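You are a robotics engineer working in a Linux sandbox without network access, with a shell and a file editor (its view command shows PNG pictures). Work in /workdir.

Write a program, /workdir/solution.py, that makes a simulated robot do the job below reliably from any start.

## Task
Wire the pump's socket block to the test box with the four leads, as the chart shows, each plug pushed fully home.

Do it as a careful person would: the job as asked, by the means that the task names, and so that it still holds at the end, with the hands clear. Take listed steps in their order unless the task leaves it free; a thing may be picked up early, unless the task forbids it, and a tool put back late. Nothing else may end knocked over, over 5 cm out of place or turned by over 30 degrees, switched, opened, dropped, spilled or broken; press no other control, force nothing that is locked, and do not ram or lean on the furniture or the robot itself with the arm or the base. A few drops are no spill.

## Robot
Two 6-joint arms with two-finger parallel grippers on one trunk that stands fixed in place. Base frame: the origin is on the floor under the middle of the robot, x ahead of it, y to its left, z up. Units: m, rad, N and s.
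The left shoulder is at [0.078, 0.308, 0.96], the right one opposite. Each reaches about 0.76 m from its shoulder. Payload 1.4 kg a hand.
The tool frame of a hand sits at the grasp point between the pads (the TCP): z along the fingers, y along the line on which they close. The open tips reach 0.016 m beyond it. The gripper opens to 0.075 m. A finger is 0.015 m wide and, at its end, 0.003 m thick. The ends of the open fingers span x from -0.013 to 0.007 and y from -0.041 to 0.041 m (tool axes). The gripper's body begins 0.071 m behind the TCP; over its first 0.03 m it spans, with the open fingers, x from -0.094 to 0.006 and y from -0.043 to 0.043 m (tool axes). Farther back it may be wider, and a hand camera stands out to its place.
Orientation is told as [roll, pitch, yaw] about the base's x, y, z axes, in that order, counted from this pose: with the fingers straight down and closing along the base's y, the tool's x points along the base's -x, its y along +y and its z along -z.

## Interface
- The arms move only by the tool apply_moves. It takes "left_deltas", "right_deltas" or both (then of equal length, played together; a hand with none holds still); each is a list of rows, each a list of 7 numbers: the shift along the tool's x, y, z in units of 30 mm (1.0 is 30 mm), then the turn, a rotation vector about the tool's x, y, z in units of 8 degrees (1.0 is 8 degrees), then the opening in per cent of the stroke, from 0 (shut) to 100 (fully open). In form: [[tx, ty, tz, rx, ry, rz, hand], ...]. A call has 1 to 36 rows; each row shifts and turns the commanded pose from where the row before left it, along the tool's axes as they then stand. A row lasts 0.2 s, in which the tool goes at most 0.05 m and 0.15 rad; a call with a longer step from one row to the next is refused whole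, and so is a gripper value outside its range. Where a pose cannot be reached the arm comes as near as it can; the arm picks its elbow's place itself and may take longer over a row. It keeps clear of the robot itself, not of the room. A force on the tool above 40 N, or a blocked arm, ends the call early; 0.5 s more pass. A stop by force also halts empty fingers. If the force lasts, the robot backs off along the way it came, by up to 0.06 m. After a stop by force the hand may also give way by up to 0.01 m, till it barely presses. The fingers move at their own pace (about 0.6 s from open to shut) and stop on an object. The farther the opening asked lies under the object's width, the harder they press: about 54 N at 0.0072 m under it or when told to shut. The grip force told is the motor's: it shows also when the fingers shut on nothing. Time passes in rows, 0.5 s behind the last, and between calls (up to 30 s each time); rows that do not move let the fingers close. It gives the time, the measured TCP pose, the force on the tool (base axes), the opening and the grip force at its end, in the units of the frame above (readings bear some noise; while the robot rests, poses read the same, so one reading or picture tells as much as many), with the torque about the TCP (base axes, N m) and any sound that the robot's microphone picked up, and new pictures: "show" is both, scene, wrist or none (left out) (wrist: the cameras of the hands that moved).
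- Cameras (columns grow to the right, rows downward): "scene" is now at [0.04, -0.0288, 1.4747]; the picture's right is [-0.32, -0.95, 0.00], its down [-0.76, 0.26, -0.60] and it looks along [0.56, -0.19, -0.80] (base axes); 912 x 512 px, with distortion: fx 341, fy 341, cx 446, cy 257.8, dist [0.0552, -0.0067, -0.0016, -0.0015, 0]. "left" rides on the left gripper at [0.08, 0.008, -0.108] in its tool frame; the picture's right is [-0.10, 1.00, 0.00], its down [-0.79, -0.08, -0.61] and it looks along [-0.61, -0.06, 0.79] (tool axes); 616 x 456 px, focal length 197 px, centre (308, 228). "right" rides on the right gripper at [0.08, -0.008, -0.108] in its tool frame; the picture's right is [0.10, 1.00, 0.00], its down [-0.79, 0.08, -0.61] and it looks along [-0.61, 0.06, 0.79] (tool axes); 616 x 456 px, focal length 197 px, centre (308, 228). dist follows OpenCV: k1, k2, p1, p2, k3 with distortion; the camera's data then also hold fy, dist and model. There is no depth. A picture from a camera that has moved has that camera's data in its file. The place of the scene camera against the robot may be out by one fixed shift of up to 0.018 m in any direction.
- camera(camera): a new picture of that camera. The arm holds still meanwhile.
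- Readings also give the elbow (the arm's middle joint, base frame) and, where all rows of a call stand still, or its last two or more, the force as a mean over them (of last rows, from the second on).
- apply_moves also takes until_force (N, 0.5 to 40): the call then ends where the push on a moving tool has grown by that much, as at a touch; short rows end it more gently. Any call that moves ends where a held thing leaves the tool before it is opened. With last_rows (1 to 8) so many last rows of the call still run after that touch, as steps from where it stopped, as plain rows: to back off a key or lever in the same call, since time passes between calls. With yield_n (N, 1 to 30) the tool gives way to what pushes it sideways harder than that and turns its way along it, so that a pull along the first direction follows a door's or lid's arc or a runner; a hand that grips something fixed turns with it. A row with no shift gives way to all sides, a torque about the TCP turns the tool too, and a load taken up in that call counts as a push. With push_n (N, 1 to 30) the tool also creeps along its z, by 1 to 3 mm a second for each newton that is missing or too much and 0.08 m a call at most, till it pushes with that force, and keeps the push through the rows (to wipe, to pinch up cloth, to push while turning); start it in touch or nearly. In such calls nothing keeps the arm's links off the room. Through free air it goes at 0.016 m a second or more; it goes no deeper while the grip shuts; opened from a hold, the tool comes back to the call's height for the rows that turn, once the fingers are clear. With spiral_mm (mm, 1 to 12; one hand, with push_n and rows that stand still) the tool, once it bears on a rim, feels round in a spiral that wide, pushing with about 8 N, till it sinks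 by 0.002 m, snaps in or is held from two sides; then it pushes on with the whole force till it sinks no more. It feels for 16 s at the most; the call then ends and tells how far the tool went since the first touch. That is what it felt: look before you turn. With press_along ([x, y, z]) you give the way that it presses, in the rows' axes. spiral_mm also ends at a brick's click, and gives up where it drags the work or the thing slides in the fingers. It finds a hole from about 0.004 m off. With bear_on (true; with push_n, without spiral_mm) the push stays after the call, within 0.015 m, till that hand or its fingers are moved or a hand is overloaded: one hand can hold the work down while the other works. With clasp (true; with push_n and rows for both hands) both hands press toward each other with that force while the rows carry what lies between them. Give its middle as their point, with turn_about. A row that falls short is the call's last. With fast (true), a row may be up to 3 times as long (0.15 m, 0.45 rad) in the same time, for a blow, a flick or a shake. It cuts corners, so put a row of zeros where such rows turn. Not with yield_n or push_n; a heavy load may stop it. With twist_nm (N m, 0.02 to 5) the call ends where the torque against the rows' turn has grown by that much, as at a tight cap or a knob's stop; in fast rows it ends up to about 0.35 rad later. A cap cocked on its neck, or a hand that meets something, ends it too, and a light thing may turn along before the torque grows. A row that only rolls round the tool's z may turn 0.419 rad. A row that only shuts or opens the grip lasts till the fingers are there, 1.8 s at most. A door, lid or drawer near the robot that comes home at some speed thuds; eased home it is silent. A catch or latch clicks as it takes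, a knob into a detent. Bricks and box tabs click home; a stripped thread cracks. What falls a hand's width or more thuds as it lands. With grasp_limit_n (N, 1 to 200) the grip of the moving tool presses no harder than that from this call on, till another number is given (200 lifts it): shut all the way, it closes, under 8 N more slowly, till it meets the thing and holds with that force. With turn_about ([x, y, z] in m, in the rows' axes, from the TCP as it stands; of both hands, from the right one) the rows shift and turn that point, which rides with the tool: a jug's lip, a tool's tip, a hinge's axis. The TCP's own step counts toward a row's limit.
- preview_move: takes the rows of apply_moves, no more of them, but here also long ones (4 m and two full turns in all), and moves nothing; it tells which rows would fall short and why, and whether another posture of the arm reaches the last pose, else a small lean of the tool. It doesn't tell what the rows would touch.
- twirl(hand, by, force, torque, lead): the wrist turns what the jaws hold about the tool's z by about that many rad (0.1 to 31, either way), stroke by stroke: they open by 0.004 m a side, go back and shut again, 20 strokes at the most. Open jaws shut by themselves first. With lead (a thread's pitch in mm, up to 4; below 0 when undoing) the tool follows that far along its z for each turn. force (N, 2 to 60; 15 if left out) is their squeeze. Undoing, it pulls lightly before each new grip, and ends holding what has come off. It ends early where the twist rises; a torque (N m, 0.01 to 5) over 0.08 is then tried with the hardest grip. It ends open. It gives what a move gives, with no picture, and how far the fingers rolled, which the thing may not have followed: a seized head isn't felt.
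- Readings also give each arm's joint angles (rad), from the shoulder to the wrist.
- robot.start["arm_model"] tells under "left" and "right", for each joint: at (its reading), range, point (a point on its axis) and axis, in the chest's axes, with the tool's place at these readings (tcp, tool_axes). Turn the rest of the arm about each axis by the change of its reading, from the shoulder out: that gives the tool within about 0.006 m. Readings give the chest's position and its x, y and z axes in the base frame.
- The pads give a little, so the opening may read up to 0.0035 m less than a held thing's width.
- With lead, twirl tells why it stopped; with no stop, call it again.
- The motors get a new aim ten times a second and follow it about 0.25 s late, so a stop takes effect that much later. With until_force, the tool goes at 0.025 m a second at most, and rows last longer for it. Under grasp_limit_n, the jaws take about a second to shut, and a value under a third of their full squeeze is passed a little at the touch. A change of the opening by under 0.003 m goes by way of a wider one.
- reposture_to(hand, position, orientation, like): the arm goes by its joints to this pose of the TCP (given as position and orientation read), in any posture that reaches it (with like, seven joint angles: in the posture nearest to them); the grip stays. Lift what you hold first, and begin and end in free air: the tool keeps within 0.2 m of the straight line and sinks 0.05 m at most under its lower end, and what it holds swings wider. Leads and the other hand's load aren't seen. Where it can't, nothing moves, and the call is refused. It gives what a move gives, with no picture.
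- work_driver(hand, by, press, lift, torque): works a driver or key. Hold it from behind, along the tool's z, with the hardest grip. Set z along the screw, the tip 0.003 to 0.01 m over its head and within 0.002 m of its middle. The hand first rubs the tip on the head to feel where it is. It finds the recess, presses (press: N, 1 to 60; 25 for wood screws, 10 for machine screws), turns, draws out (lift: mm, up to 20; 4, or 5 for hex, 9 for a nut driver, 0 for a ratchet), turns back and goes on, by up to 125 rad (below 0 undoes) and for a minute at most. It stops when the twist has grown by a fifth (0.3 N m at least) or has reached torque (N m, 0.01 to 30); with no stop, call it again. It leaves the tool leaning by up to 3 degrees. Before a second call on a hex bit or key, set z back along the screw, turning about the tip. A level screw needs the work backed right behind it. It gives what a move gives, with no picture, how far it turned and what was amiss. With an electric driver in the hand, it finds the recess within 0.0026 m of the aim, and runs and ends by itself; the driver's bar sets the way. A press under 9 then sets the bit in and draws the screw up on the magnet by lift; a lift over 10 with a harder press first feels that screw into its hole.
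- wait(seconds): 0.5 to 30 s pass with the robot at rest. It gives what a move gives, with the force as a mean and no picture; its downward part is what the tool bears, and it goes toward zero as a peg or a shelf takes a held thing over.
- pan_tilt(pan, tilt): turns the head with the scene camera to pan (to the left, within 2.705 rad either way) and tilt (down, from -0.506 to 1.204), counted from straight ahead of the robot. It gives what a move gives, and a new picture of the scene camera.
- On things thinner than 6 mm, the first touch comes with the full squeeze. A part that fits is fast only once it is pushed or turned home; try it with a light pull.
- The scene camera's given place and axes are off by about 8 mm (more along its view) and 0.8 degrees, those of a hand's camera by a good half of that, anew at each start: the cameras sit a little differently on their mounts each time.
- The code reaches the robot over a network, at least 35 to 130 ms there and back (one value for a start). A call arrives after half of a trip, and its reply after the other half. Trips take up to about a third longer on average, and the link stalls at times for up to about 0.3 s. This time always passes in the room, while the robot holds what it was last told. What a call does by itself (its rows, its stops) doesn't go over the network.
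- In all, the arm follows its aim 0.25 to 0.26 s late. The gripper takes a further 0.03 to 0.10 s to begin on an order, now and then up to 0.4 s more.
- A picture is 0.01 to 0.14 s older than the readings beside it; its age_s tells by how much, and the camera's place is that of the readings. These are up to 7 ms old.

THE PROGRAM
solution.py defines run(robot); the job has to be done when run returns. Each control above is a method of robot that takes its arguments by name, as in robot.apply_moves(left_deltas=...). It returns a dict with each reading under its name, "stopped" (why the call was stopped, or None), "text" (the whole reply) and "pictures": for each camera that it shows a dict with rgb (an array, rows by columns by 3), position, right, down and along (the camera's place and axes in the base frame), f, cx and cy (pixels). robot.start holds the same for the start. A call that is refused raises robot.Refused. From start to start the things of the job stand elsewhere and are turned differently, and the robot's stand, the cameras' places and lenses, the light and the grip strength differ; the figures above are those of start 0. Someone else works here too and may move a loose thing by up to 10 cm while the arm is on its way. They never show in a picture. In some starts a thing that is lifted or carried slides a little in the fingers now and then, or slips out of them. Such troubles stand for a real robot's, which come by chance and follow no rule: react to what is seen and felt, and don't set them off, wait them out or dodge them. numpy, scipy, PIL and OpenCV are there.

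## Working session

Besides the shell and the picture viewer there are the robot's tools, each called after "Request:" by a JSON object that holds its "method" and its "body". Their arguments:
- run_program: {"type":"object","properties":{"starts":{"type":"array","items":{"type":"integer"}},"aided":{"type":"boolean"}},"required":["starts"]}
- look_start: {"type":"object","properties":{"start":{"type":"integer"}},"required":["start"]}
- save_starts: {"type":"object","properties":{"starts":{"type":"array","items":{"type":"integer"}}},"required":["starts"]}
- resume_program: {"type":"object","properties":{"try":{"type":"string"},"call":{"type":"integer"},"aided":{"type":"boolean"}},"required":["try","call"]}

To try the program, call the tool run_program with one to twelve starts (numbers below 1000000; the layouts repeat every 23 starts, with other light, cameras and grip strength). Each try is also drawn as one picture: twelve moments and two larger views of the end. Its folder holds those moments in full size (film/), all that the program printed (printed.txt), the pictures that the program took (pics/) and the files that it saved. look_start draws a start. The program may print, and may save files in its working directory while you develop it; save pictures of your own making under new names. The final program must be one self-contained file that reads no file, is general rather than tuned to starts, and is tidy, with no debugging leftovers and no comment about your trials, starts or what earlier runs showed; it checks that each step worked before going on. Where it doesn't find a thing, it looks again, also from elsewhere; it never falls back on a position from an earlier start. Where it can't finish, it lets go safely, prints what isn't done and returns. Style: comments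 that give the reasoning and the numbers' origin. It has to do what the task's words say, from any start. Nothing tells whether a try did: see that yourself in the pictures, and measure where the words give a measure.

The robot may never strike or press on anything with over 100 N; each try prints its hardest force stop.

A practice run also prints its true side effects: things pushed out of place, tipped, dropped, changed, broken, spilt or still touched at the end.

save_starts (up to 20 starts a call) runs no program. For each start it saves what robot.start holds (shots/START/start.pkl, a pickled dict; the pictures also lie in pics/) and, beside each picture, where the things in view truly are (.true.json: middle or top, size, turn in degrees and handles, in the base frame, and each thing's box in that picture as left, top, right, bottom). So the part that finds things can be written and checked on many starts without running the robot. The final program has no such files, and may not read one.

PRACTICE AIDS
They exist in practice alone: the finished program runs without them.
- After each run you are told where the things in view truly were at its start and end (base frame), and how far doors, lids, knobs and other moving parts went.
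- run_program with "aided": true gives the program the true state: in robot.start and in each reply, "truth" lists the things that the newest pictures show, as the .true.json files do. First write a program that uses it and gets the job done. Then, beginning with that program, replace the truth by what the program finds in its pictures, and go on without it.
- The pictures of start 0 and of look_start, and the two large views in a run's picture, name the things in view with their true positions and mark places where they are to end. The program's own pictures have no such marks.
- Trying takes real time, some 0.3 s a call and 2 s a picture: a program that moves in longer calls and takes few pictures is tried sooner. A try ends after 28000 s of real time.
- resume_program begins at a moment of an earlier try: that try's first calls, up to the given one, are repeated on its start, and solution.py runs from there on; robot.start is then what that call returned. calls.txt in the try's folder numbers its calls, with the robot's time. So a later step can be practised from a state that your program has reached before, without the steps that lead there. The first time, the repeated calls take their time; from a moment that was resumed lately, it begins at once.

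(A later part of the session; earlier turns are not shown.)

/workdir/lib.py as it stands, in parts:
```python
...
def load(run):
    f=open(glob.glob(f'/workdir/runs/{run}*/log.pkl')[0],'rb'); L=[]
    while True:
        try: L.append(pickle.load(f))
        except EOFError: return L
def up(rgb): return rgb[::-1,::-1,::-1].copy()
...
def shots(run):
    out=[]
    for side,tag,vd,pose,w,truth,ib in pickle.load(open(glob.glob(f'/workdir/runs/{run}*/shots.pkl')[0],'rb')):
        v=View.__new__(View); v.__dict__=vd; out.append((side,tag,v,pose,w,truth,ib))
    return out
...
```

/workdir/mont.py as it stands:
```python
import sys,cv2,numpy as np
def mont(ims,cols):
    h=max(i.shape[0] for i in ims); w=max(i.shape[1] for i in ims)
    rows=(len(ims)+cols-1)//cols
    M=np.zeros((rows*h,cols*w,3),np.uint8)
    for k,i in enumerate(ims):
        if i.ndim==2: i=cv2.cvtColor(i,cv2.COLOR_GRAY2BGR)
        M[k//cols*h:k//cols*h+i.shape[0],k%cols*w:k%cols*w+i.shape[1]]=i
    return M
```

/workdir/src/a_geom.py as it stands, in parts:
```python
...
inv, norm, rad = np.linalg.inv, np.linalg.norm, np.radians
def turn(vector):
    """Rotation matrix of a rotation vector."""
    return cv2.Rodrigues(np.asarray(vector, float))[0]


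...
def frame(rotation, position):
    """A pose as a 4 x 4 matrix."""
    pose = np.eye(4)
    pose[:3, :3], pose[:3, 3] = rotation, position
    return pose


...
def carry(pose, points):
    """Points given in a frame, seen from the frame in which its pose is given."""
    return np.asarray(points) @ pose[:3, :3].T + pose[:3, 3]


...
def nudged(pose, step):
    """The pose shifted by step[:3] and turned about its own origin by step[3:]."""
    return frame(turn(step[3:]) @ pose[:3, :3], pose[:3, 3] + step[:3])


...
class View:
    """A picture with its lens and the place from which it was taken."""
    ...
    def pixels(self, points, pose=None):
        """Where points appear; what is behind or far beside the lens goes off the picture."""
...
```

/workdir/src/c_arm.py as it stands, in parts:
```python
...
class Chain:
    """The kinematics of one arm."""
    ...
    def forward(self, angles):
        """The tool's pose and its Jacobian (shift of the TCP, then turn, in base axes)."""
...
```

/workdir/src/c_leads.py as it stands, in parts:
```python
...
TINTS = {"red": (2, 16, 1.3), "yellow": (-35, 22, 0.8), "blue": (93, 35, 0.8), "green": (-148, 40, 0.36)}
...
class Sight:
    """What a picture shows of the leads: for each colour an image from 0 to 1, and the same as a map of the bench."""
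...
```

```bash
cd /workdir; cat > t21.py <<'E'
from lib import *
C=pickle.load(open(sys.argv[1] if len(sys.argv)>1 else 'v/cal.pkl','rb'))
def fk(ch,q):
    pose=np.eye(4); pts=[];axs=[];Ts=[]
    for point,axis,angle in zip(ch.points,ch.axes,q-ch.rest):
        pts.append(carry(pose,point)); axs.append(pose[:3,:3]@axis); R=turn(axis*angle); pose=pose@frame(R,point-R@point)
    return pose@ch.tool,np.array(pts),np.array(axs)
def grav(ch,q):
    T,p,a=fk(ch,q)
    coms=[(1,1.4,(p[1]+p[2])/2),(2,1.0,(p[2]+p[3])/2),(3,.45,(p[3]+p[4])/2),(4,.4,p[5]),(5,.75,carry(T,[0,0,-.12]))]
    return np.array([sum(m*a[j]@np.cross(c-p[j],[0,0,-9.81]) for k,m,c in coms if k>=j) for j in range(6)])
def solve(key,use,verbose=False):
    c=C[key]; ch=Chain.__new__(Chain); ch.__dict__=c['chain']; v=View.__new__(View); v.__dict__=dict(c['view']); f0=v.focal.copy()
    O=[o for o in c['obs'] if o['marks'] is not None or o.get('plugs')]
    for o in O: o['g']=grav(ch,o['q'])
    spec=dict(panel=[.03,.03,.003,.04],off=[.05]*6,mount=[.001]*3+[.004]*3,play=[.005]*6,sag=[.01]*6,f=[.01,.01,.01],gain=[.03]*6,k=[.03])
    spec={k:np.array(s) for k,s in spec.items() if k in use}
    def unpack(x):
        d={};i=0
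        for k,s in spec.items(): d[k]=x[i:i+len(s)]*s; i+=len(s)
        return d
    def res(x,split=False):
        d=unpack(x); P=frame(turn([0,0,d['panel'][3]]),c['P'][:3,3]+d['panel'][:3]); M=nudged(c['mount'],d['mount']) if 'mount' in d else c['mount']
        if 'f' in d: v.focal=f0*(1+d['f'][0]); v.centre=np.array([307.5,227.5])+200*d['f'][1:]
        if 'k' in d: v.dist=np.r_[d['k'],0,0,0,0]
        r=[];rp=[]
        for o in O:
            q=o['q']+d['off']-d.get('play',0)*o['way']+d.get('sag',0)*o['g']+d.get('gain',0)*(o['q']-ch.rest)
            cam=ch.forward(q)[0]@M
            if o['marks'] is not None:
                e=v.pixels(carry(P,o['marks'][0]),cam)-o['marks'][1]; m=e.mean(0)
                r.append(np.r_[m/.5,((e-m)/.3).ravel()] if not split else np.r_[m,np.sqrt(((e-m)**2).mean())])
            for p,px,a,n in o.get('plugs',[]): rp.append((v.pixels(p,cam)-px))
        if split: return np.array(r),np.array(rp),P,d
        return np.concatenate(r+[e/1.0 for e in rp]+[x])
    fit=least_squares(res,np.zeros(sum(map(len,spec.values())))+1e-3,loss='soft_l1',f_scale=2,max_nfev=12)
    r,rp,P,d=res(fit.x,True)
    print(key[0][4:],key[1][0],'cost %.0f'%fit.cost,'rms mean',np.sqrt((r[:,:2]**2).mean(0)),'shape %.2f'%r[:,2].mean(),'plug',np.sqrt((rp**2).mean(0)) if len(rp) else '','P',P[:3,3]*1000,'%.1f'%(d['panel'][3]*1000))
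    if verbose: print('    ',' '.join(f'{k}{(x*1000).round(1)}' for k,x in d.items() if k!='panel'))
    return d,P
if __name__=='__main__':
  for use in (['panel','off','mount'],['panel','off','mount','play'],['panel','off','mount','play','sag'],['panel','off','mount','play','sag','f','k'],['panel','off','mount','play','sag','gain']):
    print(use)
    for key in C:
        if key!=('016_start4','right'): solve(key,use,True)
E
time python3 t21.py
```

```text
['panel', 'off', 'mount']
start2 l cost 932 rms mean [2.23 1.55] shape 0.42 plug  P [488.38 136.92 783.84] 7.3
     off[-6.6 -1.2 10.4  8.9 14.2 32.8] mount[-0.3 -0.1 -0.3 -1.6  0.7 -0.1]
start2 r cost 2700 rms mean [2.43 2.86] shape 1.05 plug  P [482.99 130.57 784.25] -16.4
     off[ 38.9   8.2   8.7  26.3  60.  -76.3] mount[-0.   0.  -0.   0.4 -0.1 -0.5]
start4 l cost 1512 rms mean [3.44 1.98] shape 0.58 plug  P [476.33  81.19 783.19] 0.1
     off[11.4  0.7 13.7 39.8 13.  17.9] mount[-1.2 -0.6 -0.8 -2.2  2.5  0.8]
start8 l cost 842 rms mean [1.63 1.75] shape 0.45 plug  P [500.22 137.73 783.22] 1.4
     off[  6.7  -0.2   8.1 -51.7  45.1   3.6] mount[-2.2 -1.6 -4.4 -1.5 15.3  2.7]
start8 r cost 1757 rms mean [3.27 4.53] shape 0.78 plug  P [471.93 122.3  783.93] -1.1
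     off[-12.3   9.7  17.6  79.2  27.   -9.5] mount[-0.   0.  -0.   0.3  0.2 -0.1]
['panel', 'off', 'mount', 'play']
start2 l cost 868 rms mean [2.12 1.51] shape 0.40 plug  P [488.81 136.9  784.08] 7.3
     off[-6.4  1.1  6.9 10.6 14.5 32.8] mount[-0.1 -0.  -0.1 -1.   0.3 -0.2] play[ 1.1  0.6  0.6  1.2 -0.4 -0.8]
start2 r cost 1565 rms mean [1.53 2.31] shape 0.68 plug  P [485.18 126.78 784.12] -7.5
     off[ 32.2   1.5   6.8  30.5  67.7 -80. ] mount[-0.   0.  -0.   0.5 -0.2 -0.5] play[ 0.7  0.1  0.  -0.  -0.2 -0.2]
start4 l cost 1087 rms mean [2.84 1.79] shape 0.46 plug  P [474.83  79.58 783.73] 4.5
     off[15.4  5.6  4.2 44.1 11.7 22.8] mount[-0.2 -0.1 -0.2 -2.   1.2 -0.1] play[ 3.3  0.8  0.4  1.   0.3 -1.4]
start8 l cost 661 rms mean [1.36 1.52] shape 0.38 plug  P [499.14 137.98 784.74] 2.3
     off[  7.8   1.5   1.6 -45.4  46.6   4.4] mount[-1.9 -0.9 -5.7 -0.  15.6  1.5] play[ 2.5 -0.7  1.   1.   1.2  1.2]
start8 r cost 1460 rms mean [2.19 5.07] shape 0.66 plug  P [469.23 121.8  783.64] -2.4
     off[-12.9   5.6  15.1  92.8  25.3 -10.3] mount[-0.   0.  -0.   0.4  0.2 -0.1] play[ 0.6 -0.3  0.1  0.5 -0.6 -0.5]
['panel', 'off', 'mount', 'play', 'sag']
start2 l cost 431 rms mean [1.01 0.64] shape 0.28 plug  P [485.81 137.7  785.27] 9.5
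     off[ -3.3 -23.1   8.5  -0.2   4.4  36. ] mount[ -2.5  -0.5   0.  -10.8   0.7   0.4] play[ 1.7 -0.  -0.1 -0.4 -0.2  0. ] sag[ 0.   1.1  3.2 11.8 12.6 -1.9]
start2 r cost 2226 rms mean [2.34 1.62] shape 0.92 plug  P [484.93 130.71 784.14] -14.2
     off[ 37.7  -1.8   3.6  26.1  63.9 -76. ] mount[-0.   0.  -0.   0.4 -0.1 -0.5] play[ 0.3  0.1 -0.1  0.  -0.2 -0.1] sag[ 0.   1.   0.5  0.5 -0.1 -0.1]
start4 l cost 1028 rms mean [2.32 1.46] shape 0.46 plug  P [479.23  78.83 783.83] 1.7
     off[ 12.9   1.9 -11.6  35.1  17.   18.2] mount[-0.2 -0.1 -0.3 -2.4  1.5  0.1] play[ 3.3  0.3  1.   1.2  0.6 -0.5] sag[0.  0.6 2.6 8.1 3.2 2.1]
start8 l cost 465 rms mean [1.25 1.11] shape 0.32 plug  P [499.35 138.79 783.09] 3.2
     off[ 10.4 -19.9 -10.8 -44.5  46.    5.8] mount[-0.7 -0.2 -1.2 -2.7 13.3  0.2] play[ 3.2 -2.7 -1.2  1.3  2.4  0.3] sag[ 0.   1.5  2.8 10.4  8.2  7.7]
start8 r cost 1065 rms mean [2.03 4.06] shape 0.52 plug  P [468.5  120.47 785.88] -6.1
     off[ -4.  -21.6  23.9  99.7  36.6   0.2] mount[-0.2 -1.3 -0.8 -4.7  5.8  2.6] play[ 1.5  1.8  1.8  0.4  0.9 -1.8] sag[-0.   2.7 -1.6  7.5  3.9 26. ]
['panel', 'off', 'mount', 'play', 'sag', 'f', 'k']
start2 l cost 382 rms mean [1.1  0.52] shape 0.26 plug  P [488.21 135.99 784.7 ] 10.3
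     off[ -3.  -18.8   9.   -1.8   1.2  33.7] mount[ -2.3  -0.4  -0.5 -11.5   1.7   0.2] play[ 2.2  0.2  0.1 -1.3 -0.2  0.3] sag[ 0.   0.8  2.5 14.  13.4 -7.1] f[10.4  0.9 -1.3] k[2.4]
start2 r cost 1860 rms mean [1.97 1.83] shape 0.79 plug  P [485.51 129.25 784.1 ] -12.0
     off[ 36.7  -3.3   4.   29.6  68.9 -77.2] mount[-0.   0.  -0.   0.5 -0.1 -0.5] play[ 0.4  0.1 -0.1  0.  -0.3 -0.1] sag[ 0.   0.7  0.4  0.5 -0.1 -0.1] f[ 0.3 -0.2 -0.5] k[-0.9]
start4 l cost 602 rms mean [2.04 1.41] shape 0.30 plug  P [480.57  79.14 785.29] 0.3
     off[ 11.7 -11.9   2.3  28.7  12.4  14.5] mount[-1.8 -1.  -1.2 -9.6  6.8  1.5] play[ 2.9  0.8  0.6 -0.2  0.3 -0.2] sag[ 0.   1.2  1.  12.7  6.3 -2.9] f[7.6 5.  0.7] k[1.]
start8 l cost 389 rms mean [1.23 0.91] shape 0.29 plug  P [500.   138.46 781.56] 2.6
     off[  9.4 -11.1  -4.9 -56.6  47.6   0.9] mount[-0.6  0.8 -4.6 -1.1 19.9 -1.8] play[ 3.2 -0.1  0.5  0.4  1.4  0.5] sag[-0.   1.2  2.5  9.3 15.2 -8.7] f[10.8  4.2  0.3] k[0.1]
start8 r cost 997 rms mean [2.35 3.61] shape 0.46 plug  P [468.93 121.76 785.28] -5.4
     off[ -7.7 -18.6  14.4  95.3  31.4   0.1] mount[ 2.   1.  -1.7 -1.5  8.  -2.1] play[ 2.2  1.3  2.   1.5  0.1 -1.9] sag[ 0.   2.7  0.2  5.2 13.6 15.6] f[ 9.4 11.7 -6.2] k[-1.]
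['panel', 'off', 'mount', 'play', 'sag', 'gain']
start2 l cost 410 rms mean [1.12 0.63] shape 0.27 plug  P [482.68 138.16 783.83] 10.3
     off[ -3.1  -8.1  25.  -14.7   8.5  36.8] mount[-1.3 -0.3 -0.1 -5.7  0.4  0.2] play[ 2.2 -0.7 -0.9 -1.1 -0.1  0.4] sag[ 0.  -1.   2.4  1.7  0.8  4.1] gain[  2.    0.9 -17.6 -17.3  -7.4   1.8]
start2 r cost 2617 rms mean [2.76 2.74] shape 0.91 plug  P [487.95 127.82 784.17] -4.3
     off[ 29.2  -3.9   4.1  25.3  72.5 -66.9] mount[-0.   0.  -0.   0.5 -0.1 -0.4] play[ 0.9  0.2  0.1 -0.1 -0.2 -0.2] sag[ 0.  -0.4  0.5  0.4 -0.  -0.1] gain[  0.8   1.1  -2.6  -9.2   7.  -16.9]
start4 l cost 809 rms mean [1.37 1.73] shape 0.40 plug  P [477.46  79.81 784.22] 3.3
     off[15.4  5.4 -9.4 29.4 17.1 13.1] mount[-0.2 -0.1 -0.  -1.6  0.9  0. ] play[ 2.6  0.3  0.6  0.5 -0.6  0.3] sag[0.  0.2 2.4 2.9 0.2 1.5] gain[ -4.4  -1.9 -11.1 -14.   -8.9   7.6]
start8 l cost 316 rms mean [1.09 0.69] shape 0.25 plug  P [497.82 139.98 781.84] 2.0
     off[  9.4  23.   11.1 -88.2  46.8   3.4] mount[-4.1 -0.1 -3.8 -3.1 16.8 -0.2] play[ 3.   0.9  0.2 -0.8  0.4  0.7] sag[-0.  -4.9  5.2 -7.1 -6.7 -1.7] gain[  1.1  26.8 -23.2 -23.6 -10.1  -2.2]
start8 r cost 1502 rms mean [1.82 2.88] shape 0.68 plug  P [470.57 120.55 784.  ] -7.1
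     off[-2.4  3.8  7.7 74.9 27.5 -2. ] mount[-0.   0.  -0.   0.3  0.3 -0. ] play[ 0.5  0.3 -0.2  0.6 -0.1 -0.7] sag[0.  1.  2.6 1.2 0.1 0.2] gain[ -8.5   3.4 -16.7 -17.4   2.1  -2.3]
real	1m51.276s
user	2m18.793s
sys	0m0.311s
```

```bash
cd /workdir; cat > t21.py <<'E'
import os; os.environ['OMP_NUM_THREADS']='1'; os.environ['OPENBLAS_NUM_THREADS']='1'
from lib import *
C=pickle.load(open(os.environ.get('CAL','v/cal.pkl'),'rb'))
def fk(ch,q):
    pose=np.eye(4); pts=[];axs=[];Ts=[]
    for point,axis,angle in zip(ch.points,ch.axes,q-ch.rest):
        pts.append(carry(pose,point)); axs.append(pose[:3,:3]@axis); R=turn(axis*angle); pose=pose@frame(R,point-R@point)
    return pose@ch.tool,np.array(pts),np.array(axs)
def fkb(ch,Q):
    T=np.tile(np.eye(4),(len(Q),1,1))
    for j in range(6):
        R=Rotation.from_rotvec((Q[:,j:j+1]-ch.rest[j])*ch.axes[j]).as_matrix(); S=np.tile(np.eye(4),(len(Q),1,1)); S[:,:3,:3]=R; S[:,:3,3]=ch.points[j]-R@ch.points[j]; T=T@S
    return T@ch.tool
def grav(ch,q):
    T,p,a=fk(ch,q)
    coms=[(1,1.4,(p[1]+p[2])/2),(2,1.0,(p[2]+p[3])/2),(3,.45,(p[3]+p[4])/2),(4,.4,p[5]),(5,.75,carry(T,[0,0,-.12]))]
    return np.array([sum(m*a[j]@np.cross(c-p[j],[0,0,-9.81]) for k,m,c in coms if k>=j) for j in range(6)])
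SPEC=dict(panel=[.03,.03,.003,.04],off=[.05]*6,mount=[.001]*3+[.004]*3,play=[.005]*6,sag=[.01]*6,f=[.01,.01,.01],gain=[.03]*6,k=[.03],gplay=[.01]*6,tilt=[.01]*2)
def solve(key,use,verbose=False,spec=SPEC,fixed={}):
    c=C[key]; ch=Chain.__new__(Chain); ch.__dict__=c['chain']; f0=c['view']['focal']
    O=[o for o in c['obs'] if o['marks'] is not None or o.get('plugs')]
    G=np.array([grav(ch,o['q']) for o in O]); Q=np.array([o['q'] for o in O]); W=np.array([o['way'] for o in O])
    mi=np.concatenate([[i]*len(o['marks'][0]) for i,o in enumerate(O) if o['marks'] is not None]); mX=np.concatenate([o['marks'][0] for o in O if o['marks'] is not None]); mU=np.concatenate([o['marks'][1] for o in O if o['marks'] is not None])
    pl=[(i,p,px) for i,o in enumerate(O) for p,px,a,n in o.get('plugs',[])] if 'plugs' in use else []
    pi,pX,pU=[np.array(z) for z in zip(*pl)] if pl else (np.zeros(0,int),np.zeros((0,3)),np.zeros((0,2)))
    spec={k:np.array(s) for k,s in spec.items() if k in use}; cnt=np.bincount(mi,minlength=len(O))
    def unpack(x):
        d=dict(fixed);i=0
        for k,s in spec.items(): d[k]=x[i:i+len(s)]*s+fixed.get(k,0); i+=len(s)
        return d
    def res(x,split=False):
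        d=unpack(x); P=frame(turn([*d.get('tilt',(0,0)),d['panel'][3]]),c['P'][:3,3]+d['panel'][:3]); M=nudged(c['mount'],d['mount']) if 'mount' in d else c['mount']
        ff=d.get('f',np.zeros(3))
        cam=fkb(ch,Q+d['off']-d.get('play',0)*W+d.get('sag',0)*G+d.get('gplay',0)*np.tanh(G/.1)+d.get('gain',0)*(Q-ch.rest))@M
        def proj(i,X):
            l=np.einsum('ni,nij->nj',X-cam[i,:3,3],cam[i,:3,:3]); u=l[:,:2]/l[:,2:]
            return u*(1+d.get('k',0)*(u**2).sum(1,keepdims=True))*f0*(1+ff[0])+[307.5,227.5]+200*ff[1:]
        e=proj(mi,carry(P,mX))-mU; m=np.stack([np.bincount(mi,e[:,k],len(O)) for k in (0,1)],1)/np.maximum(cnt,1)[:,None]
        ep=proj(pi,pX)-pU
        if split: return m[cnt>0],e-m[mi],ep,P,d
        rob=lambda z:(z/(1+(z/2)**2)**.25).ravel()
        return np.r_[rob(m/.5),rob((e-m[mi])/.3),rob(ep/1.),x]
    fit=least_squares(res,np.zeros(sum(map(len,spec.values())))+1e-3,method='lm')
    m,e,ep,P,d=res(fit.x,True)
    print(key[0][4:],key[1][0],'cost %.0f'%fit.cost,'rms mean',np.sqrt((m**2).mean(0)),'shape %.2f'%np.sqrt((e**2).mean()),'plug',np.sqrt((ep**2).mean(0)) if len(ep) else '','P',P[:3,3]*1000,'%.1f'%(d['panel'][3]*1000))
    if verbose: print('    ',' '.join(f'{k}{(x*1000).round(1)}' for k,x in d.items() if k!='panel' and k in use))
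    return d,P,m,ep,O
if __name__=='__main__':
  for use in sys.argv[1:]:
    use=['panel','off','mount']+use.split(','); print(use)
    for key in C:
        if key!=('016_start4','right'): solve(key,use,True)
E
time python3 t21.py play play,sag play,sag,f,k play,gain play,gplay
```

```text
['panel', 'off', 'mount', 'play']
start2 l cost 510 rms mean [1.16 1.22] shape 0.35 plug  P [487.73 138.06 785.93] 7.4
     off[-5.2 -8.9 25.6 -0.  -0.1 32.5] mount[ -4.8  -0.5  -1.8 -14.5  -2.9   0. ] play[ 2.   2.5  2.9  0.7  0.  -0.6]
start2 r cost 498 rms mean [1.02 1.98] shape 0.36 plug  P [483.45 123.94 783.86] 3.4
     off[  16.4    2.7   15.9   16.3   51.1 -101.3] mount[-1.7  0.8 -3.2 10.7  0.2 -2. ] play[ 4.2  2.3  0.  -1.3 -0.   0.9]
start4 l cost 663 rms mean [2.62 1.61] shape 0.39 plug  P [478.63  78.91 782.64] 2.1
     off[13.2 10.8  5.2 35.4 10.  19.1] mount[-3.9 -0.7 -1.2 -6.2  6.1  0.6] play[ 3.2  1.1  0.8  1.1  1.1 -0.9]
start8 l cost 548 rms mean [1.4  1.61] shape 0.42 plug  P [499.09 137.82 785.19] 2.2
     off[  7.6   0.6   1.3 -45.1  46.9   3.4] mount[-1.7 -0.8 -5.7  0.4 16.   1.3] play[ 2.5 -0.9  0.9  0.9  1.3  1.2]
start8 r cost 847 rms mean [2.21 4.81] shape 1.03 plug  P [469.14 121.26 780.33] -3.5
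     off[-10.5  13.6  13.1  89.3  28.1  -5.9] mount[-0.1  0.4 -0.3  1.8  7.7 -0.7] play[ 2.2 -1.3  2.5  1.9  0.5 -1. ]
['panel', 'off', 'mount', 'play', 'sag']
start2 l cost 366 rms mean [0.91 0.59] shape 0.28 plug  P [486.67 137.44 786.86] 9.5
     off[ -3.1 -28.9  12.8  -0.4   1.6  35.3] mount[ -4.1  -0.8   0.4 -13.7   0.3   0.8] play[ 1.9  0.2  0.3 -0.6 -0.2  0.2] sag[  0.    1.2   2.9  13.   11.8 -12. ]
start2 r cost 433 rms mean [0.91 1.58] shape 0.34 plug  P [483.69 122.84 785.75] 3.7
     off[  17.6  -23.9   19.    19.7   57.2 -101.9] mount[-1.5 -0.1 -2.4  5.6  1.  -0.3] play[ 4.2  2.  -0.2 -1.   0.   1.7] sag[-0.   2.6 -1.   8.5 -1.  10.9]
start4 l cost 502 rms mean [2.01 1.47] shape 0.33 plug  P [480.61  78.83 787.2 ] 0.6
     off[ 12.1 -12.8  -2.2  33.6  13.9  16.1] mount[-3.3 -1.6 -0.3 -8.3  6.6  2.5] play[ 2.9  1.   0.6 -0.1  0.5  0. ] sag[-0.   1.3  1.2 12.4  7.5 -4.6]
start8 l cost 372 rms mean [1.2  0.94] shape 0.31 plug  P [499.07 139.11 782.12] 2.9
     off[ 10.2 -17.2  -5.6 -52.5  50.    4.7] mount[-1.4 -0.1 -2.4  0.3 18.6 -0. ] play[ 3.1 -1.2 -0.3  0.7  1.8  0.5] sag[-0.   1.4  2.9  9.  13.1 -1.7]
start8 r cost 679 rms mean [1.97 3.95] shape 0.84 plug  P [467.58 119.86 786.25] -6.0
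     off[ -6.8 -26.3  24.7  99.8  33.3  -1.3] mount[-0.1 -0.8 -1.3 -2.4  6.3  1.6] play[ 2.2  1.9  2.4  0.9  1.1 -2.1] sag[ 0.   3.1 -1.4  7.9  3.5 24.2]
['panel', 'off', 'mount', 'play', 'sag', 'f', 'k']
start2 l cost 339 rms mean [1.12 0.54] shape 0.26 plug  P [488.31 136.02 785.85] 10.3
     off[ -2.9 -22.1   9.2  -1.1   0.4  33.6] mount[ -3.2  -0.5  -0.5 -12.6   0.8   0.3] play[ 2.2  0.1  0.2 -1.1 -0.3  0.3] sag[  0.    0.9   2.7  14.3  11.5 -11.7] f[ 8.9  0.9 -0.1] k[2.2]
start2 r cost 397 rms mean [0.91 1.51] shape 0.32 plug  P [485.51 123.83 784.64] 4.7
     off[  17.1  -18.    14.4   18.4   54.6 -105.7] mount[-0.4 -1.2 -2.6  7.   1.1  1.8] play[ 3.8  1.9 -0.5 -1.5 -0.5  1.5] sag[-0.   2.4 -1.   9.4  1.2  5.8] f[10.  -6.8 -3.5] k[-0.6]
start4 l cost 489 rms mean [2.18 1.47] shape 0.31 plug  P [480.79  78.52 786.28] 1.0
     off[ 12.4 -11.3   0.4  31.1  11.5  14.8] mount[-2.4 -1.  -1.4 -9.7  5.7  1.5] play[ 2.9  0.8  0.6 -0.3  0.2 -0.1] sag[ 0.   1.1  0.9 12.9  4.7 -5.7] f[8.2 4.6 1.9] k[1.1]
start8 l cost 347 rms mean [1.36 0.97] shape 0.29 plug  P [500.46 138.24 781.49] 2.7
     off[  9.5 -10.9  -7.9 -53.5  47.3   1.3] mount[-0.6  0.8 -3.7 -1.5 18.4 -1.8] play[ 3.2 -0.8 -0.2  0.6  1.7  0.6] sag[-0.   1.2  2.4  9.2 13.3 -5.1] f[9.6 4.5 1.6] k[-0.2]
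start8 r cost 636 rms mean [2.02 3.72] shape 0.79 plug  P [468.16 121.53 785.45] -6.4
     off[ -7.5 -23.8  21.5  96.   29.8   1.4] mount[ 1.8  1.4 -1.8 -0.7  8.3 -2.8] play[ 2.7  1.9  2.8  2.   0.8 -2.9] sag[-0.   2.9 -0.3  6.3 12.  18.1] f[ 9.4  7.4 -7. ] k[0.]
['panel', 'off', 'mount', 'play', 'gain']
start2 l cost 310 rms mean [0.91 0.46] shape 0.25 plug  P [484.4  137.75 787.26] 10.3
     off[ -2.5 -20.   41.9 -17.    2.3  36.8] mount[ -4.5  -0.8  -0.1 -11.5  -1.6   0.8] play[ 2.5 -0.1  0.3 -1.5 -0.2  0.3] gain[  1.5 -11.  -21.2 -21.2  -7.   -0.1]
start2 r cost 438 rms mean [1.08 1.57] shape 0.34 plug  P [485.01 121.98 786.96] 3.1
     off[  21.2   -6.     9.7   15.9   57.  -101.7] mount[-1.4 -0.8 -2.9  5.   0.8  1.2] play[ 3.6  2.  -0.3 -1.  -0.1  2. ] gain[-5.  17.3 -2.2 -8.9 -0.5 -2.8]
start4 l cost 432 rms mean [1.2  1.41] shape 0.32 plug  P [477.7   80.45 786.31] 4.0
     off[17.3  0.7 21.9  8.8 12.  20.3] mount[ -3.5  -1.3  -1.1 -10.5   5.5   1.9] play[ 2.8  0.5  0.  -0.9  0.4 -0. ] gain[ -5.7 -15.1 -24.9 -22.9  -4.8  -1.5]
start8 l cost 300 rms mean [1.28 0.72] shape 0.27 plug  P [497.11 139.82 783.82] 2.0
     off[  8.8 -12.   31.6 -75.9  44.2   3.9] mount[-3.  -0.2 -3.  -4.8 16.3 -0.2] play[ 2.8 -0.6 -0.5 -0.4  0.4  0.6] gain[  2.  -10.2 -23.4 -19.4  -8.4  -2.9]
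start8 r cost 674 rms mean [1.7  3.82] shape 0.83 plug  P [470.22 119.46 785.02] -7.9
     off[-0.2  3.8 20.3 85.3 32.3  2.9] mount[-0.8 -0.9 -1.9 -0.8  6.4  1.9] play[ 2.4  2.   2.5  1.1  1.  -2.8] gain[ -7.9   5.6 -11.4 -10.   -2.4  -4.9]
['panel', 'off', 'mount', 'play', 'gplay']
start2 l cost 433 rms mean [1.31 1.28] shape 0.30 plug  P [488.24 137.13 785.28] 9.0
     off[ -3.6 -10.5  24.   -3.1   1.3  34.8] mount[ -4.7  -0.8   0.3 -14.2  -2.1   0.7] play[ 1.8  0.8  2.   1.1 -0.1  0. ] gplay[-0.  -0.4  1.   7.2  1.5 -0.7]
start2 r cost 489 rms mean [0.9  1.96] shape 0.36 plug  P [484.25 124.11 783.65] 3.1
     off[ 17.7   3.6  12.5  16.9  53.1 -99.9] mount[-1.7  0.6 -2.4  9.5 -1.4 -1.7] play[ 4.3  2.2  0.4 -0.9  0.2  0.8] gplay[ 0.   0.1  0.5  2.4 -0.7  1.8]
start4 l cost 524 rms mean [2.   1.68] shape 0.34 plug  P [482.29  77.51 785.1 ] 0.0
     off[10.7 14.1 -2.7 28.5 11.4 15. ] mount[-4.5 -1.6 -1.9 -7.8  5.7  2.4] play[ 3.   1.3  1.4  1.5  0.7 -0.9] gplay[-0.   0.6 -0.1  6.8 -1.9 -0.1]
start8 l cost 507 rms mean [1.4  1.76] shape 0.41 plug  P [498.41 138.2  783.05] 2.9
     off[  8.7  -3.    6.3 -53.3  47.1   4.1] mount[-0.8 -0.8 -3.6 -0.8 18.6  1.4] play[ 2.2 -1.8  0.   0.3  0.3  1.2] gplay[-0.  -0.1  0.2  6.4  3.3 -1. ]
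start8 r cost 841 rms mean [2.19 4.83] shape 1.03 plug  P [468.82 121.07 779.38] -3.4
     off[-10.8  13.5  13.7  87.6  27.2  -6.3] mount[ 0.1  0.3  0.   1.8  9.1 -0.6] play[ 2.1 -1.2  2.3  1.6  0.1 -1. ] gplay[ 0.   0.5  0.6  0.3  2.2 -0.4]
real	0m12.364s
user	0m12.038s
sys	0m0.268s
```

```bash
cd /workdir; python3 - <<'E'
from t21 import *
for key in [('016_start8','right'),('016_start4','left'),('016_start2','right')]:
    d,P,m,ep,O=solve(key,['panel','off','mount','play','sag'],True)
    for o,e in zip(O,m):
        if norm(e)>1.5: print('  ',e,len(o['marks'][0]),o['q'],o['way'].astype(int),o['pose'][:3,3]*1000)
E
```

```text
start8 r cost 679 rms mean [1.97 3.95] shape 0.84 plug  P [467.58 119.86 786.25] -6.0
     off[ -6.8 -26.3  24.7  99.8  33.3  -1.3] mount[-0.1 -0.8 -1.3 -2.4  6.3  1.6] play[ 2.2  1.9  2.4  0.9  1.1 -2.1] sag[ 0.   3.1 -1.4  7.9  3.5 24.2]
   [-1.48  0.76] 13 [0.25 0.33 2.09 0.64 1.6  0.26] [ 1  1  1 -1  1  1] [-232.52 -355.54  138.83]
   [-0.35  3.39] 10 [-0.05  0.19  2.45  0.05  1.39  0.54] [-1  1 -1  1  1  1] [-226.94 -367.92   82.72]
   [0.37 3.42] 15 [-0.13  0.47  1.5   1.14  1.17 -0.1 ] [-1  1 -1  1 -1 -1] [-158.51 -449.28  231.72]
   [-0.43  2.03] 11 [-0.41  0.31  1.56  0.93  1.45 -0.04] [-1 -1  1 -1  1  1] [-171.03 -535.44  240.32]
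   [ 2.32 -1.38] 12 [ 0.12 -0.39  2.38  0.61  2.03 -0.3 ] [ 1 -1  1  1  1 -1] [-292.24 -474.82  219.51]
   [-0.84  3.42] 17 [-0.38  0.08  2.31  0.45  1.34 -0.17] [-1  1 -1 -1 -1  1] [-265.   -493.31  131.68]
   [-0.58  3.68] 16 [0.28 0.47 2.02 0.31 1.17 0.36] [ 1  1 -1 -1 -1 -1] [-185.53 -300.03  102.89]
   [ -7.5  -16.78] 17 [0.61 1.12 0.67 1.32 1.87 0.75] [ 1  1 -1  1  1  1] [-116.37 -157.75  124.97]
   [ 1.22 -1.02] 20 [0.79 0.59 1.23 0.93 1.97 0.51] [ 1 -1  1 -1  1 -1] [-174.26 -152.92  200.96]
   [-2.03 -0.81] 20 [1.1  0.89 1.23 1.14 2.41 1.4 ] [1 1 1 1 1 1] [-249.15  -63.28   62.15]
   [-1.29 -0.98] 19 [ 1.02 -0.    2.65 -0.45  2.17  1.07] [-1 -1  1 -1 -1 -1] [-298.71 -160.37   69.23]
   [-2.45 -0.49] 20 [ 1.02  0.01  2.64 -0.44  2.18  1.06] [-1  1  1 -1  1 -1] [-297.21 -160.87   68.27]
   [-1.83 -0.04] 9 [ 1.55  0.34  2.8  -1.5   2.66  1.51] [ 1  1  1 -1  1  1] [-387.85  -59.01  121.67]
start4 l cost 502 rms mean [2.01 1.47] shape 0.33 plug  P [480.61  78.83 787.2 ] 0.6
     off[ 12.1 -12.8  -2.2  33.6  13.9  16.1] mount[-3.3 -1.6 -0.3 -8.3  6.6  2.5] play[ 2.9  1.   0.6 -0.1  0.5  0. ] sag[-0.   1.3  1.2 12.4  7.5 -4.6]
   [ 1.67 -0.11] 15 [0.6  0.99 0.71 1.19 1.03 0.28] [ 1  1 -1  1 -1 -1] [-124.94  -46.47  206.89]
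   [2.02 0.12] 20 [0.68 0.88 0.85 0.94 1.23 0.73] [ 1 -1  1 -1  1  1] [-148.77 -120.77  217.22]
   [1.61 0.18] 12 [0.99 0.99 0.94 1.04 1.98 0.99] [-1  1 -1  1 -1 -1] [-236.74 -181.49  114.6 ]
   [ 1.67 -0.11] 12 [1.02 0.43 2.05 0.15 2.07 0.58] [ 1  1 -1  1  1  1] [-282.86  -48.38   67.72]
   [-3.95  0.45] 9 [0.5  0.35 1.8  0.46 2.06 0.3 ] [-1 -1 -1  1  1  1] [-154.04   66.49  154.68]
   [-6.32 -4.11] 9 [0.3  0.47 1.34 1.   1.78 0.58] [-1 -1  1 -1 -1 -1] [-123.64   69.16  233.26]
   [-3.63  0.42] 9 [ 0.65 -0.07  2.47  0.01  2.25  0.71] [ 1 -1  1 -1  1 -1] [-241.6    53.21  103.89]
   [-1.85  1.63] 13 [ 0.76 -0.04  2.82 -0.46  2.17  1.01] [ 1  1  1 -1 -1  1] [-287.24   30.44   53.16]
   [-0.94 -1.38] 17 [ 0.65  0.02  2.2  -0.02  1.86  0.75] [-1  1 -1  1 -1 -1] [-207.96  -17.76  163.36]
   [-1.78  0.64] 8 [0.79 0.87 1.03 1.45 2.47 1.04] [-1  1 -1  1  1 -1] [-182.36  -53.31  149.93]
   [-1.65 -1.  ] 8 [0.78 0.94 0.9  1.52 2.48 1.04] [-1  1 -1  1  1 -1] [-174.21  -57.51  151.24]
   [-2.13  0.34] 8 [0.78 0.94 0.9  1.53 2.48 1.03] [-1  1 -1  1  1 -1] [-173.82  -56.68  152.56]
   [ 1.64 -6.41] 8 [0.79 0.93 0.91 1.53 2.49 1.04] [-1  1 -1  1  1 -1] [-175.76  -53.68  150.32]
   [-3.05 -0.73] 7 [0.76 0.93 0.98 1.43 2.51 0.98] [-1  1  1 -1  1 -1] [-165.04  -44.02  135.38]
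   [-1.19 -0.98] 7 [0.78 0.97 0.92 1.52 2.51 1.03] [ 1  1 -1  1  1  1] [-170.68  -48.59  137.82]
   [-1.88  0.38] 7 [0.78 0.97 0.92 1.53 2.51 1.04] [ 1  1 -1  1  1  1] [-171.11  -48.78  136.97]
   [-1.56  0.29] 7 [0.79 0.99 0.92 1.53 2.52 1.05] [ 1  1 -1  1  1  1] [-173.32  -51.02  131.96]
   [-2.1  -0.82] 7 [0.79 0.99 0.93 1.53 2.52 1.05] [1 1 1 1 1 1] [-174.5   -49.31  130.3 ]
   [-1.75 -0.52] 7 [0.79 0.99 0.94 1.53 2.52 1.06] [1 1 1 1 1 1] [-178.48  -49.19  127.38]
start2 r cost 433 rms mean [0.91 1.58] shape 0.34 plug  P [483.69 122.84 785.75] 3.7
     off[  17.6  -23.9   19.    19.7   57.2 -101.9] mount[-1.5 -0.1 -2.4  5.6  1.  -0.3] play[ 4.2  2.  -0.2 -1.   0.   1.7] sag[-0.   2.6 -1.   8.5 -1.  10.9]
   [-1.66  0.07] 14 [0.3  0.34 2.07 0.65 1.61 0.3 ] [ 1  1  1 -1  1  1] [-247.31 -349.51  134.9 ]
   [-1.54  2.27] 13 [0.12 0.33 2.26 0.15 1.59 0.27] [-1  1 -1  1 -1 -1] [-216.86 -383.59   73.66]
   [0.3  2.91] 17 [-0.29  0.37  1.93  0.56  1.2   0.2 ] [-1  1 -1  1 -1 -1] [-185.62 -467.27  144.94]
   [0.46 2.07] 20 [-0.19  0.22  1.87  0.86  1.47 -0.13] [ 1 -1 -1  1  1 -1] [-219.57 -494.17  209.37]
   [-0.17  1.87] 11 [ 0.09 -0.13  2.64 -0.04  1.79 -0.34] [-1 -1  1 -1 -1 -1] [-267.18 -479.32  110.11]
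   [1.41 1.42] 16 [ 0.23  0.06  2.43 -0.25  1.63 -0.58] [ 1  1 -1 -1 -1 -1] [-154.37 -446.91  125.37]
   [1.27 3.14] 20 [ 0.17 -0.    2.21  0.16  1.7   0.06] [-1 -1 -1  1  1  1] [-185.37 -396.4   157.73]
   [0.02 1.62] 18 [-0.26  0.06  2.27  0.22  0.91 -0.48] [-1  1  1  1 -1 -1] [-188.89 -513.11  114.78]
   [ 1.61 -0.45] 19 [0.57 0.27 1.95 0.44 1.72 0.39] [ 1 -1  1 -1  1  1] [-213.94 -258.83  142.83]
   [ 1.47 -0.8 ] 18 [0.93 0.5  1.98 0.13 2.09 0.34] [ 1 -1  1 -1 -1 -1] [-244.06 -189.26   63.89]
   [ 1.36 -1.28] 19 [0.87 0.43 1.83 0.46 1.96 0.17] [-1 -1 -1  1 -1 -1] [-230.68 -210.46  132.43]
   [-1.18  3.95] 10 [ 0.05  0.54  1.21  0.98  1.88 -0.06] [-1  1 -1  1 -1 -1] [ -93.84 -441.64  257.55]
```

```bash
cd /workdir; python3 - <<'E'
from lib import *
ims=[]
for run in ('014_start2','014_start7','014_start14'):
    S=[s for s in shots(run) if s[0]=='left']
    for side,tag,v,pose,w,truth,ib in (S[0],S[3]):
        g=Sight(v).images['green']
        ims+= [up(v.rgb)[130:456,110:530].copy(),up(np.dstack([(g*255).astype(np.uint8)]*3))[130:456,110:530].copy()]
cv2.imwrite('v/a.png',mont(ims,4))
E
```

```text
(no output)
```

View /workdir/v/a.png

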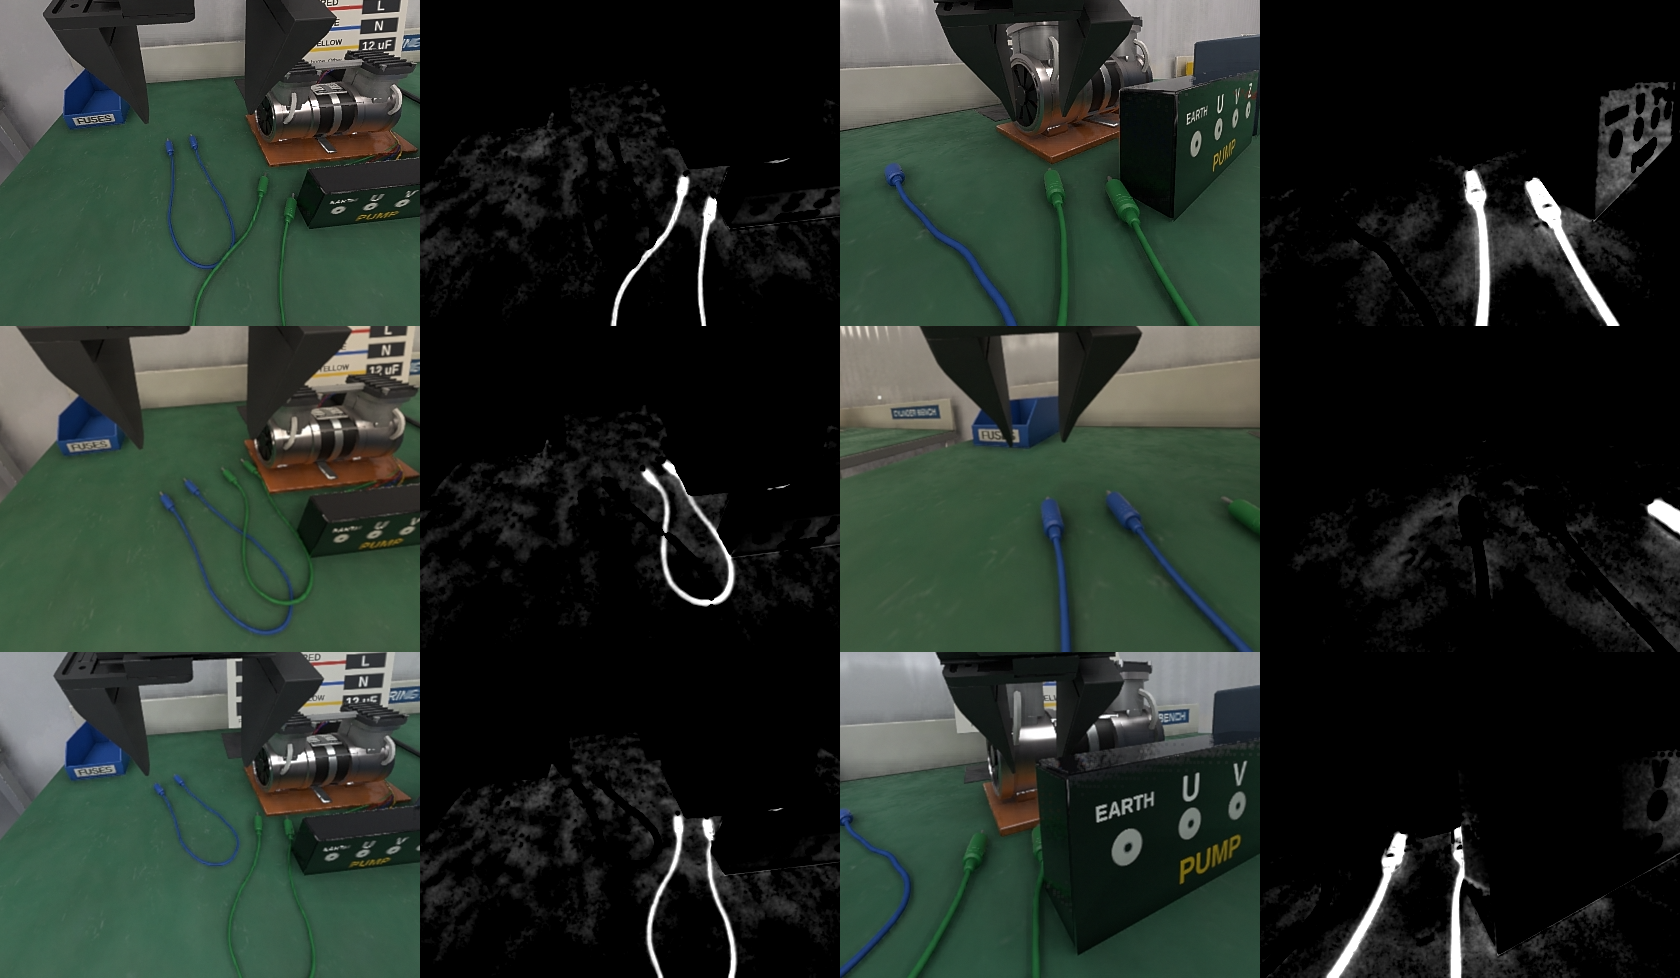

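```bash
cd /workdir; python3 - <<'E'
from lib import *
R={c:[] for c in TINTS}
for run in ('014_start2','014_start4','014_start7','014_start8','014_start14','014_start33'):
    for side,tag,v,pose,w,truth,ib in shots(run):
        rgb = cv2.GaussianBlur(v.rgb.astype(np.float32), (0, 0), 0.7)
        red, green, blue = rgb.transpose(2, 0, 1)
        bench = np.median(rgb[(green > 1.25 * red) & (green > 1.1 * blue) & (green > 45)], axis=0)
        red, green, blue = (rgb / bench).transpose(2, 0, 1)
        chroma = (red - green + 1j * (blue - green)) / ((red + green + blue) / 3 + 0.15)
        S=Sight(v)
        for c in (('green','blue') if side=='left' else ('red','yellow')):
            m=cv2.erode((S.images[c]>.8).astype(np.uint8),np.ones((3,3)))>0; m[230:]=0
            if m.sum()>30: R[c].append((run[9:],tag[0],np.percentile(np.abs(chroma[m]),[25,50,75]),np.degrees(np.angle(np.median(chroma[m].real)+1j*np.median(chroma[m].imag))),np.median((rgb/bench)[m],axis=0),bench))
for c in R:
    print(c)
    for r in R[c][::3]: print('  ',r[0],r[1],r[2],'%.0f'%r[3],r[4],r[5].round())
E
```

```text
red
   2 s [1.38 1.45 1.51] 2 [2.47 0.5  0.59] [58. 91. 69.]
   2 h [1.55 1.56 1.59] 2 [2.73 0.5  0.59] [51. 81. 62.]
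   7 s [1.42 1.5  1.54] 2 [2.53 0.52 0.6 ] [55. 85. 62.]
   7 h [1.47 1.53 1.58] 2 [2.32 0.43 0.5 ] [54. 83. 61.]
   14 h [1.49 1.54 1.56] 2 [2.27 0.43 0.49] [53. 85. 66.]
   33 s [1.41 1.45 1.48] 3 [2.46 0.51 0.6 ] [ 63. 101.  77.]
yellow
   2 s [1.05 1.07 1.08] -40 [2.56 1.3  0.26] [58. 91. 69.]
   2 h [0.99 1.04 1.07] -37 [3.01 1.52 0.39] [51. 81. 62.]
   4 h [0.96 1.01 1.04] -36 [2.35 1.18 0.35] [60. 99. 83.]
   7 h [0.92 0.99 1.05] -37 [2.42 1.23 0.35] [59. 90. 66.]
   7 h [0.97 1.03 1.06] -38 [2.78 1.42 0.35] [55. 84. 61.]
   14 s [0.76 0.8  0.83] -30 [2.44 1.29 0.65] [47. 74. 58.]
   14 h [1.   1.06 1.1 ] -37 [2.78 1.39 0.34] [42. 67. 52.]
   33 h [0.95 1.01 1.04] -37 [2.87 1.46 0.41] [62. 99. 76.]
blue
   2 s [0.89 0.96 1.12] 101 [0.39 0.56 1.41] [55. 85. 65.]
   2 h [0.79 0.9  1.08] 99 [0.41 0.52 1.31] [44. 71. 54.]
   4 h [0.74 0.83 0.99] 98 [0.46 0.55 1.34] [ 63. 103.  85.]
   7 h [0.82 0.88 0.91] 95 [0.56 0.65 1.58] [52. 79. 56.]
   8 s [0.84 0.88 0.9 ] 97 [0.62 0.75 1.8 ] [56. 82. 61.]
   8 h [0.83 0.88 0.9 ] 97 [0.63 0.76 1.81] [58. 85. 64.]
   33 s [0.87 0.95 1.1 ] 101 [0.41 0.56 1.42] [55. 87. 67.]
   33 h [0.81 0.83 0.85] 94 [0.68 0.76 1.79] [58. 89. 69.]
green
   2 s [0.36 0.41 0.53] -142 [0.72 1.08 0.79] [55. 85. 65.]
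   2 h [0.51 0.55 0.59] -143 [0.66 1.1  0.77] [51. 79. 60.]
   4 s [0.36 0.39 0.43] -142 [0.64 0.91 0.7 ] [ 64. 103.  85.]
   7 s [0.38 0.42 0.46] -142 [0.7  1.02 0.77] [60. 89. 64.]
   7 h [0.51 0.59 0.64] -143 [0.6  0.99 0.69] [52. 79. 56.]
   8 s [0.4  0.5  0.53] -143 [0.62 0.95 0.71] [56. 82. 61.]
   8 h [0.37 0.45 0.54] -142 [0.64 0.96 0.73] [58. 85. 64.]
   14 h [0.49 0.52 0.56] -143 [0.62 1.   0.71] [45. 76. 60.]
   33 s [0.38 0.47 0.52] -143 [0.63 0.97 0.72] [63. 96. 75.]
   33 h [0.38 0.46 0.53] -143 [0.62 0.96 0.71] [53. 82. 63.]
```

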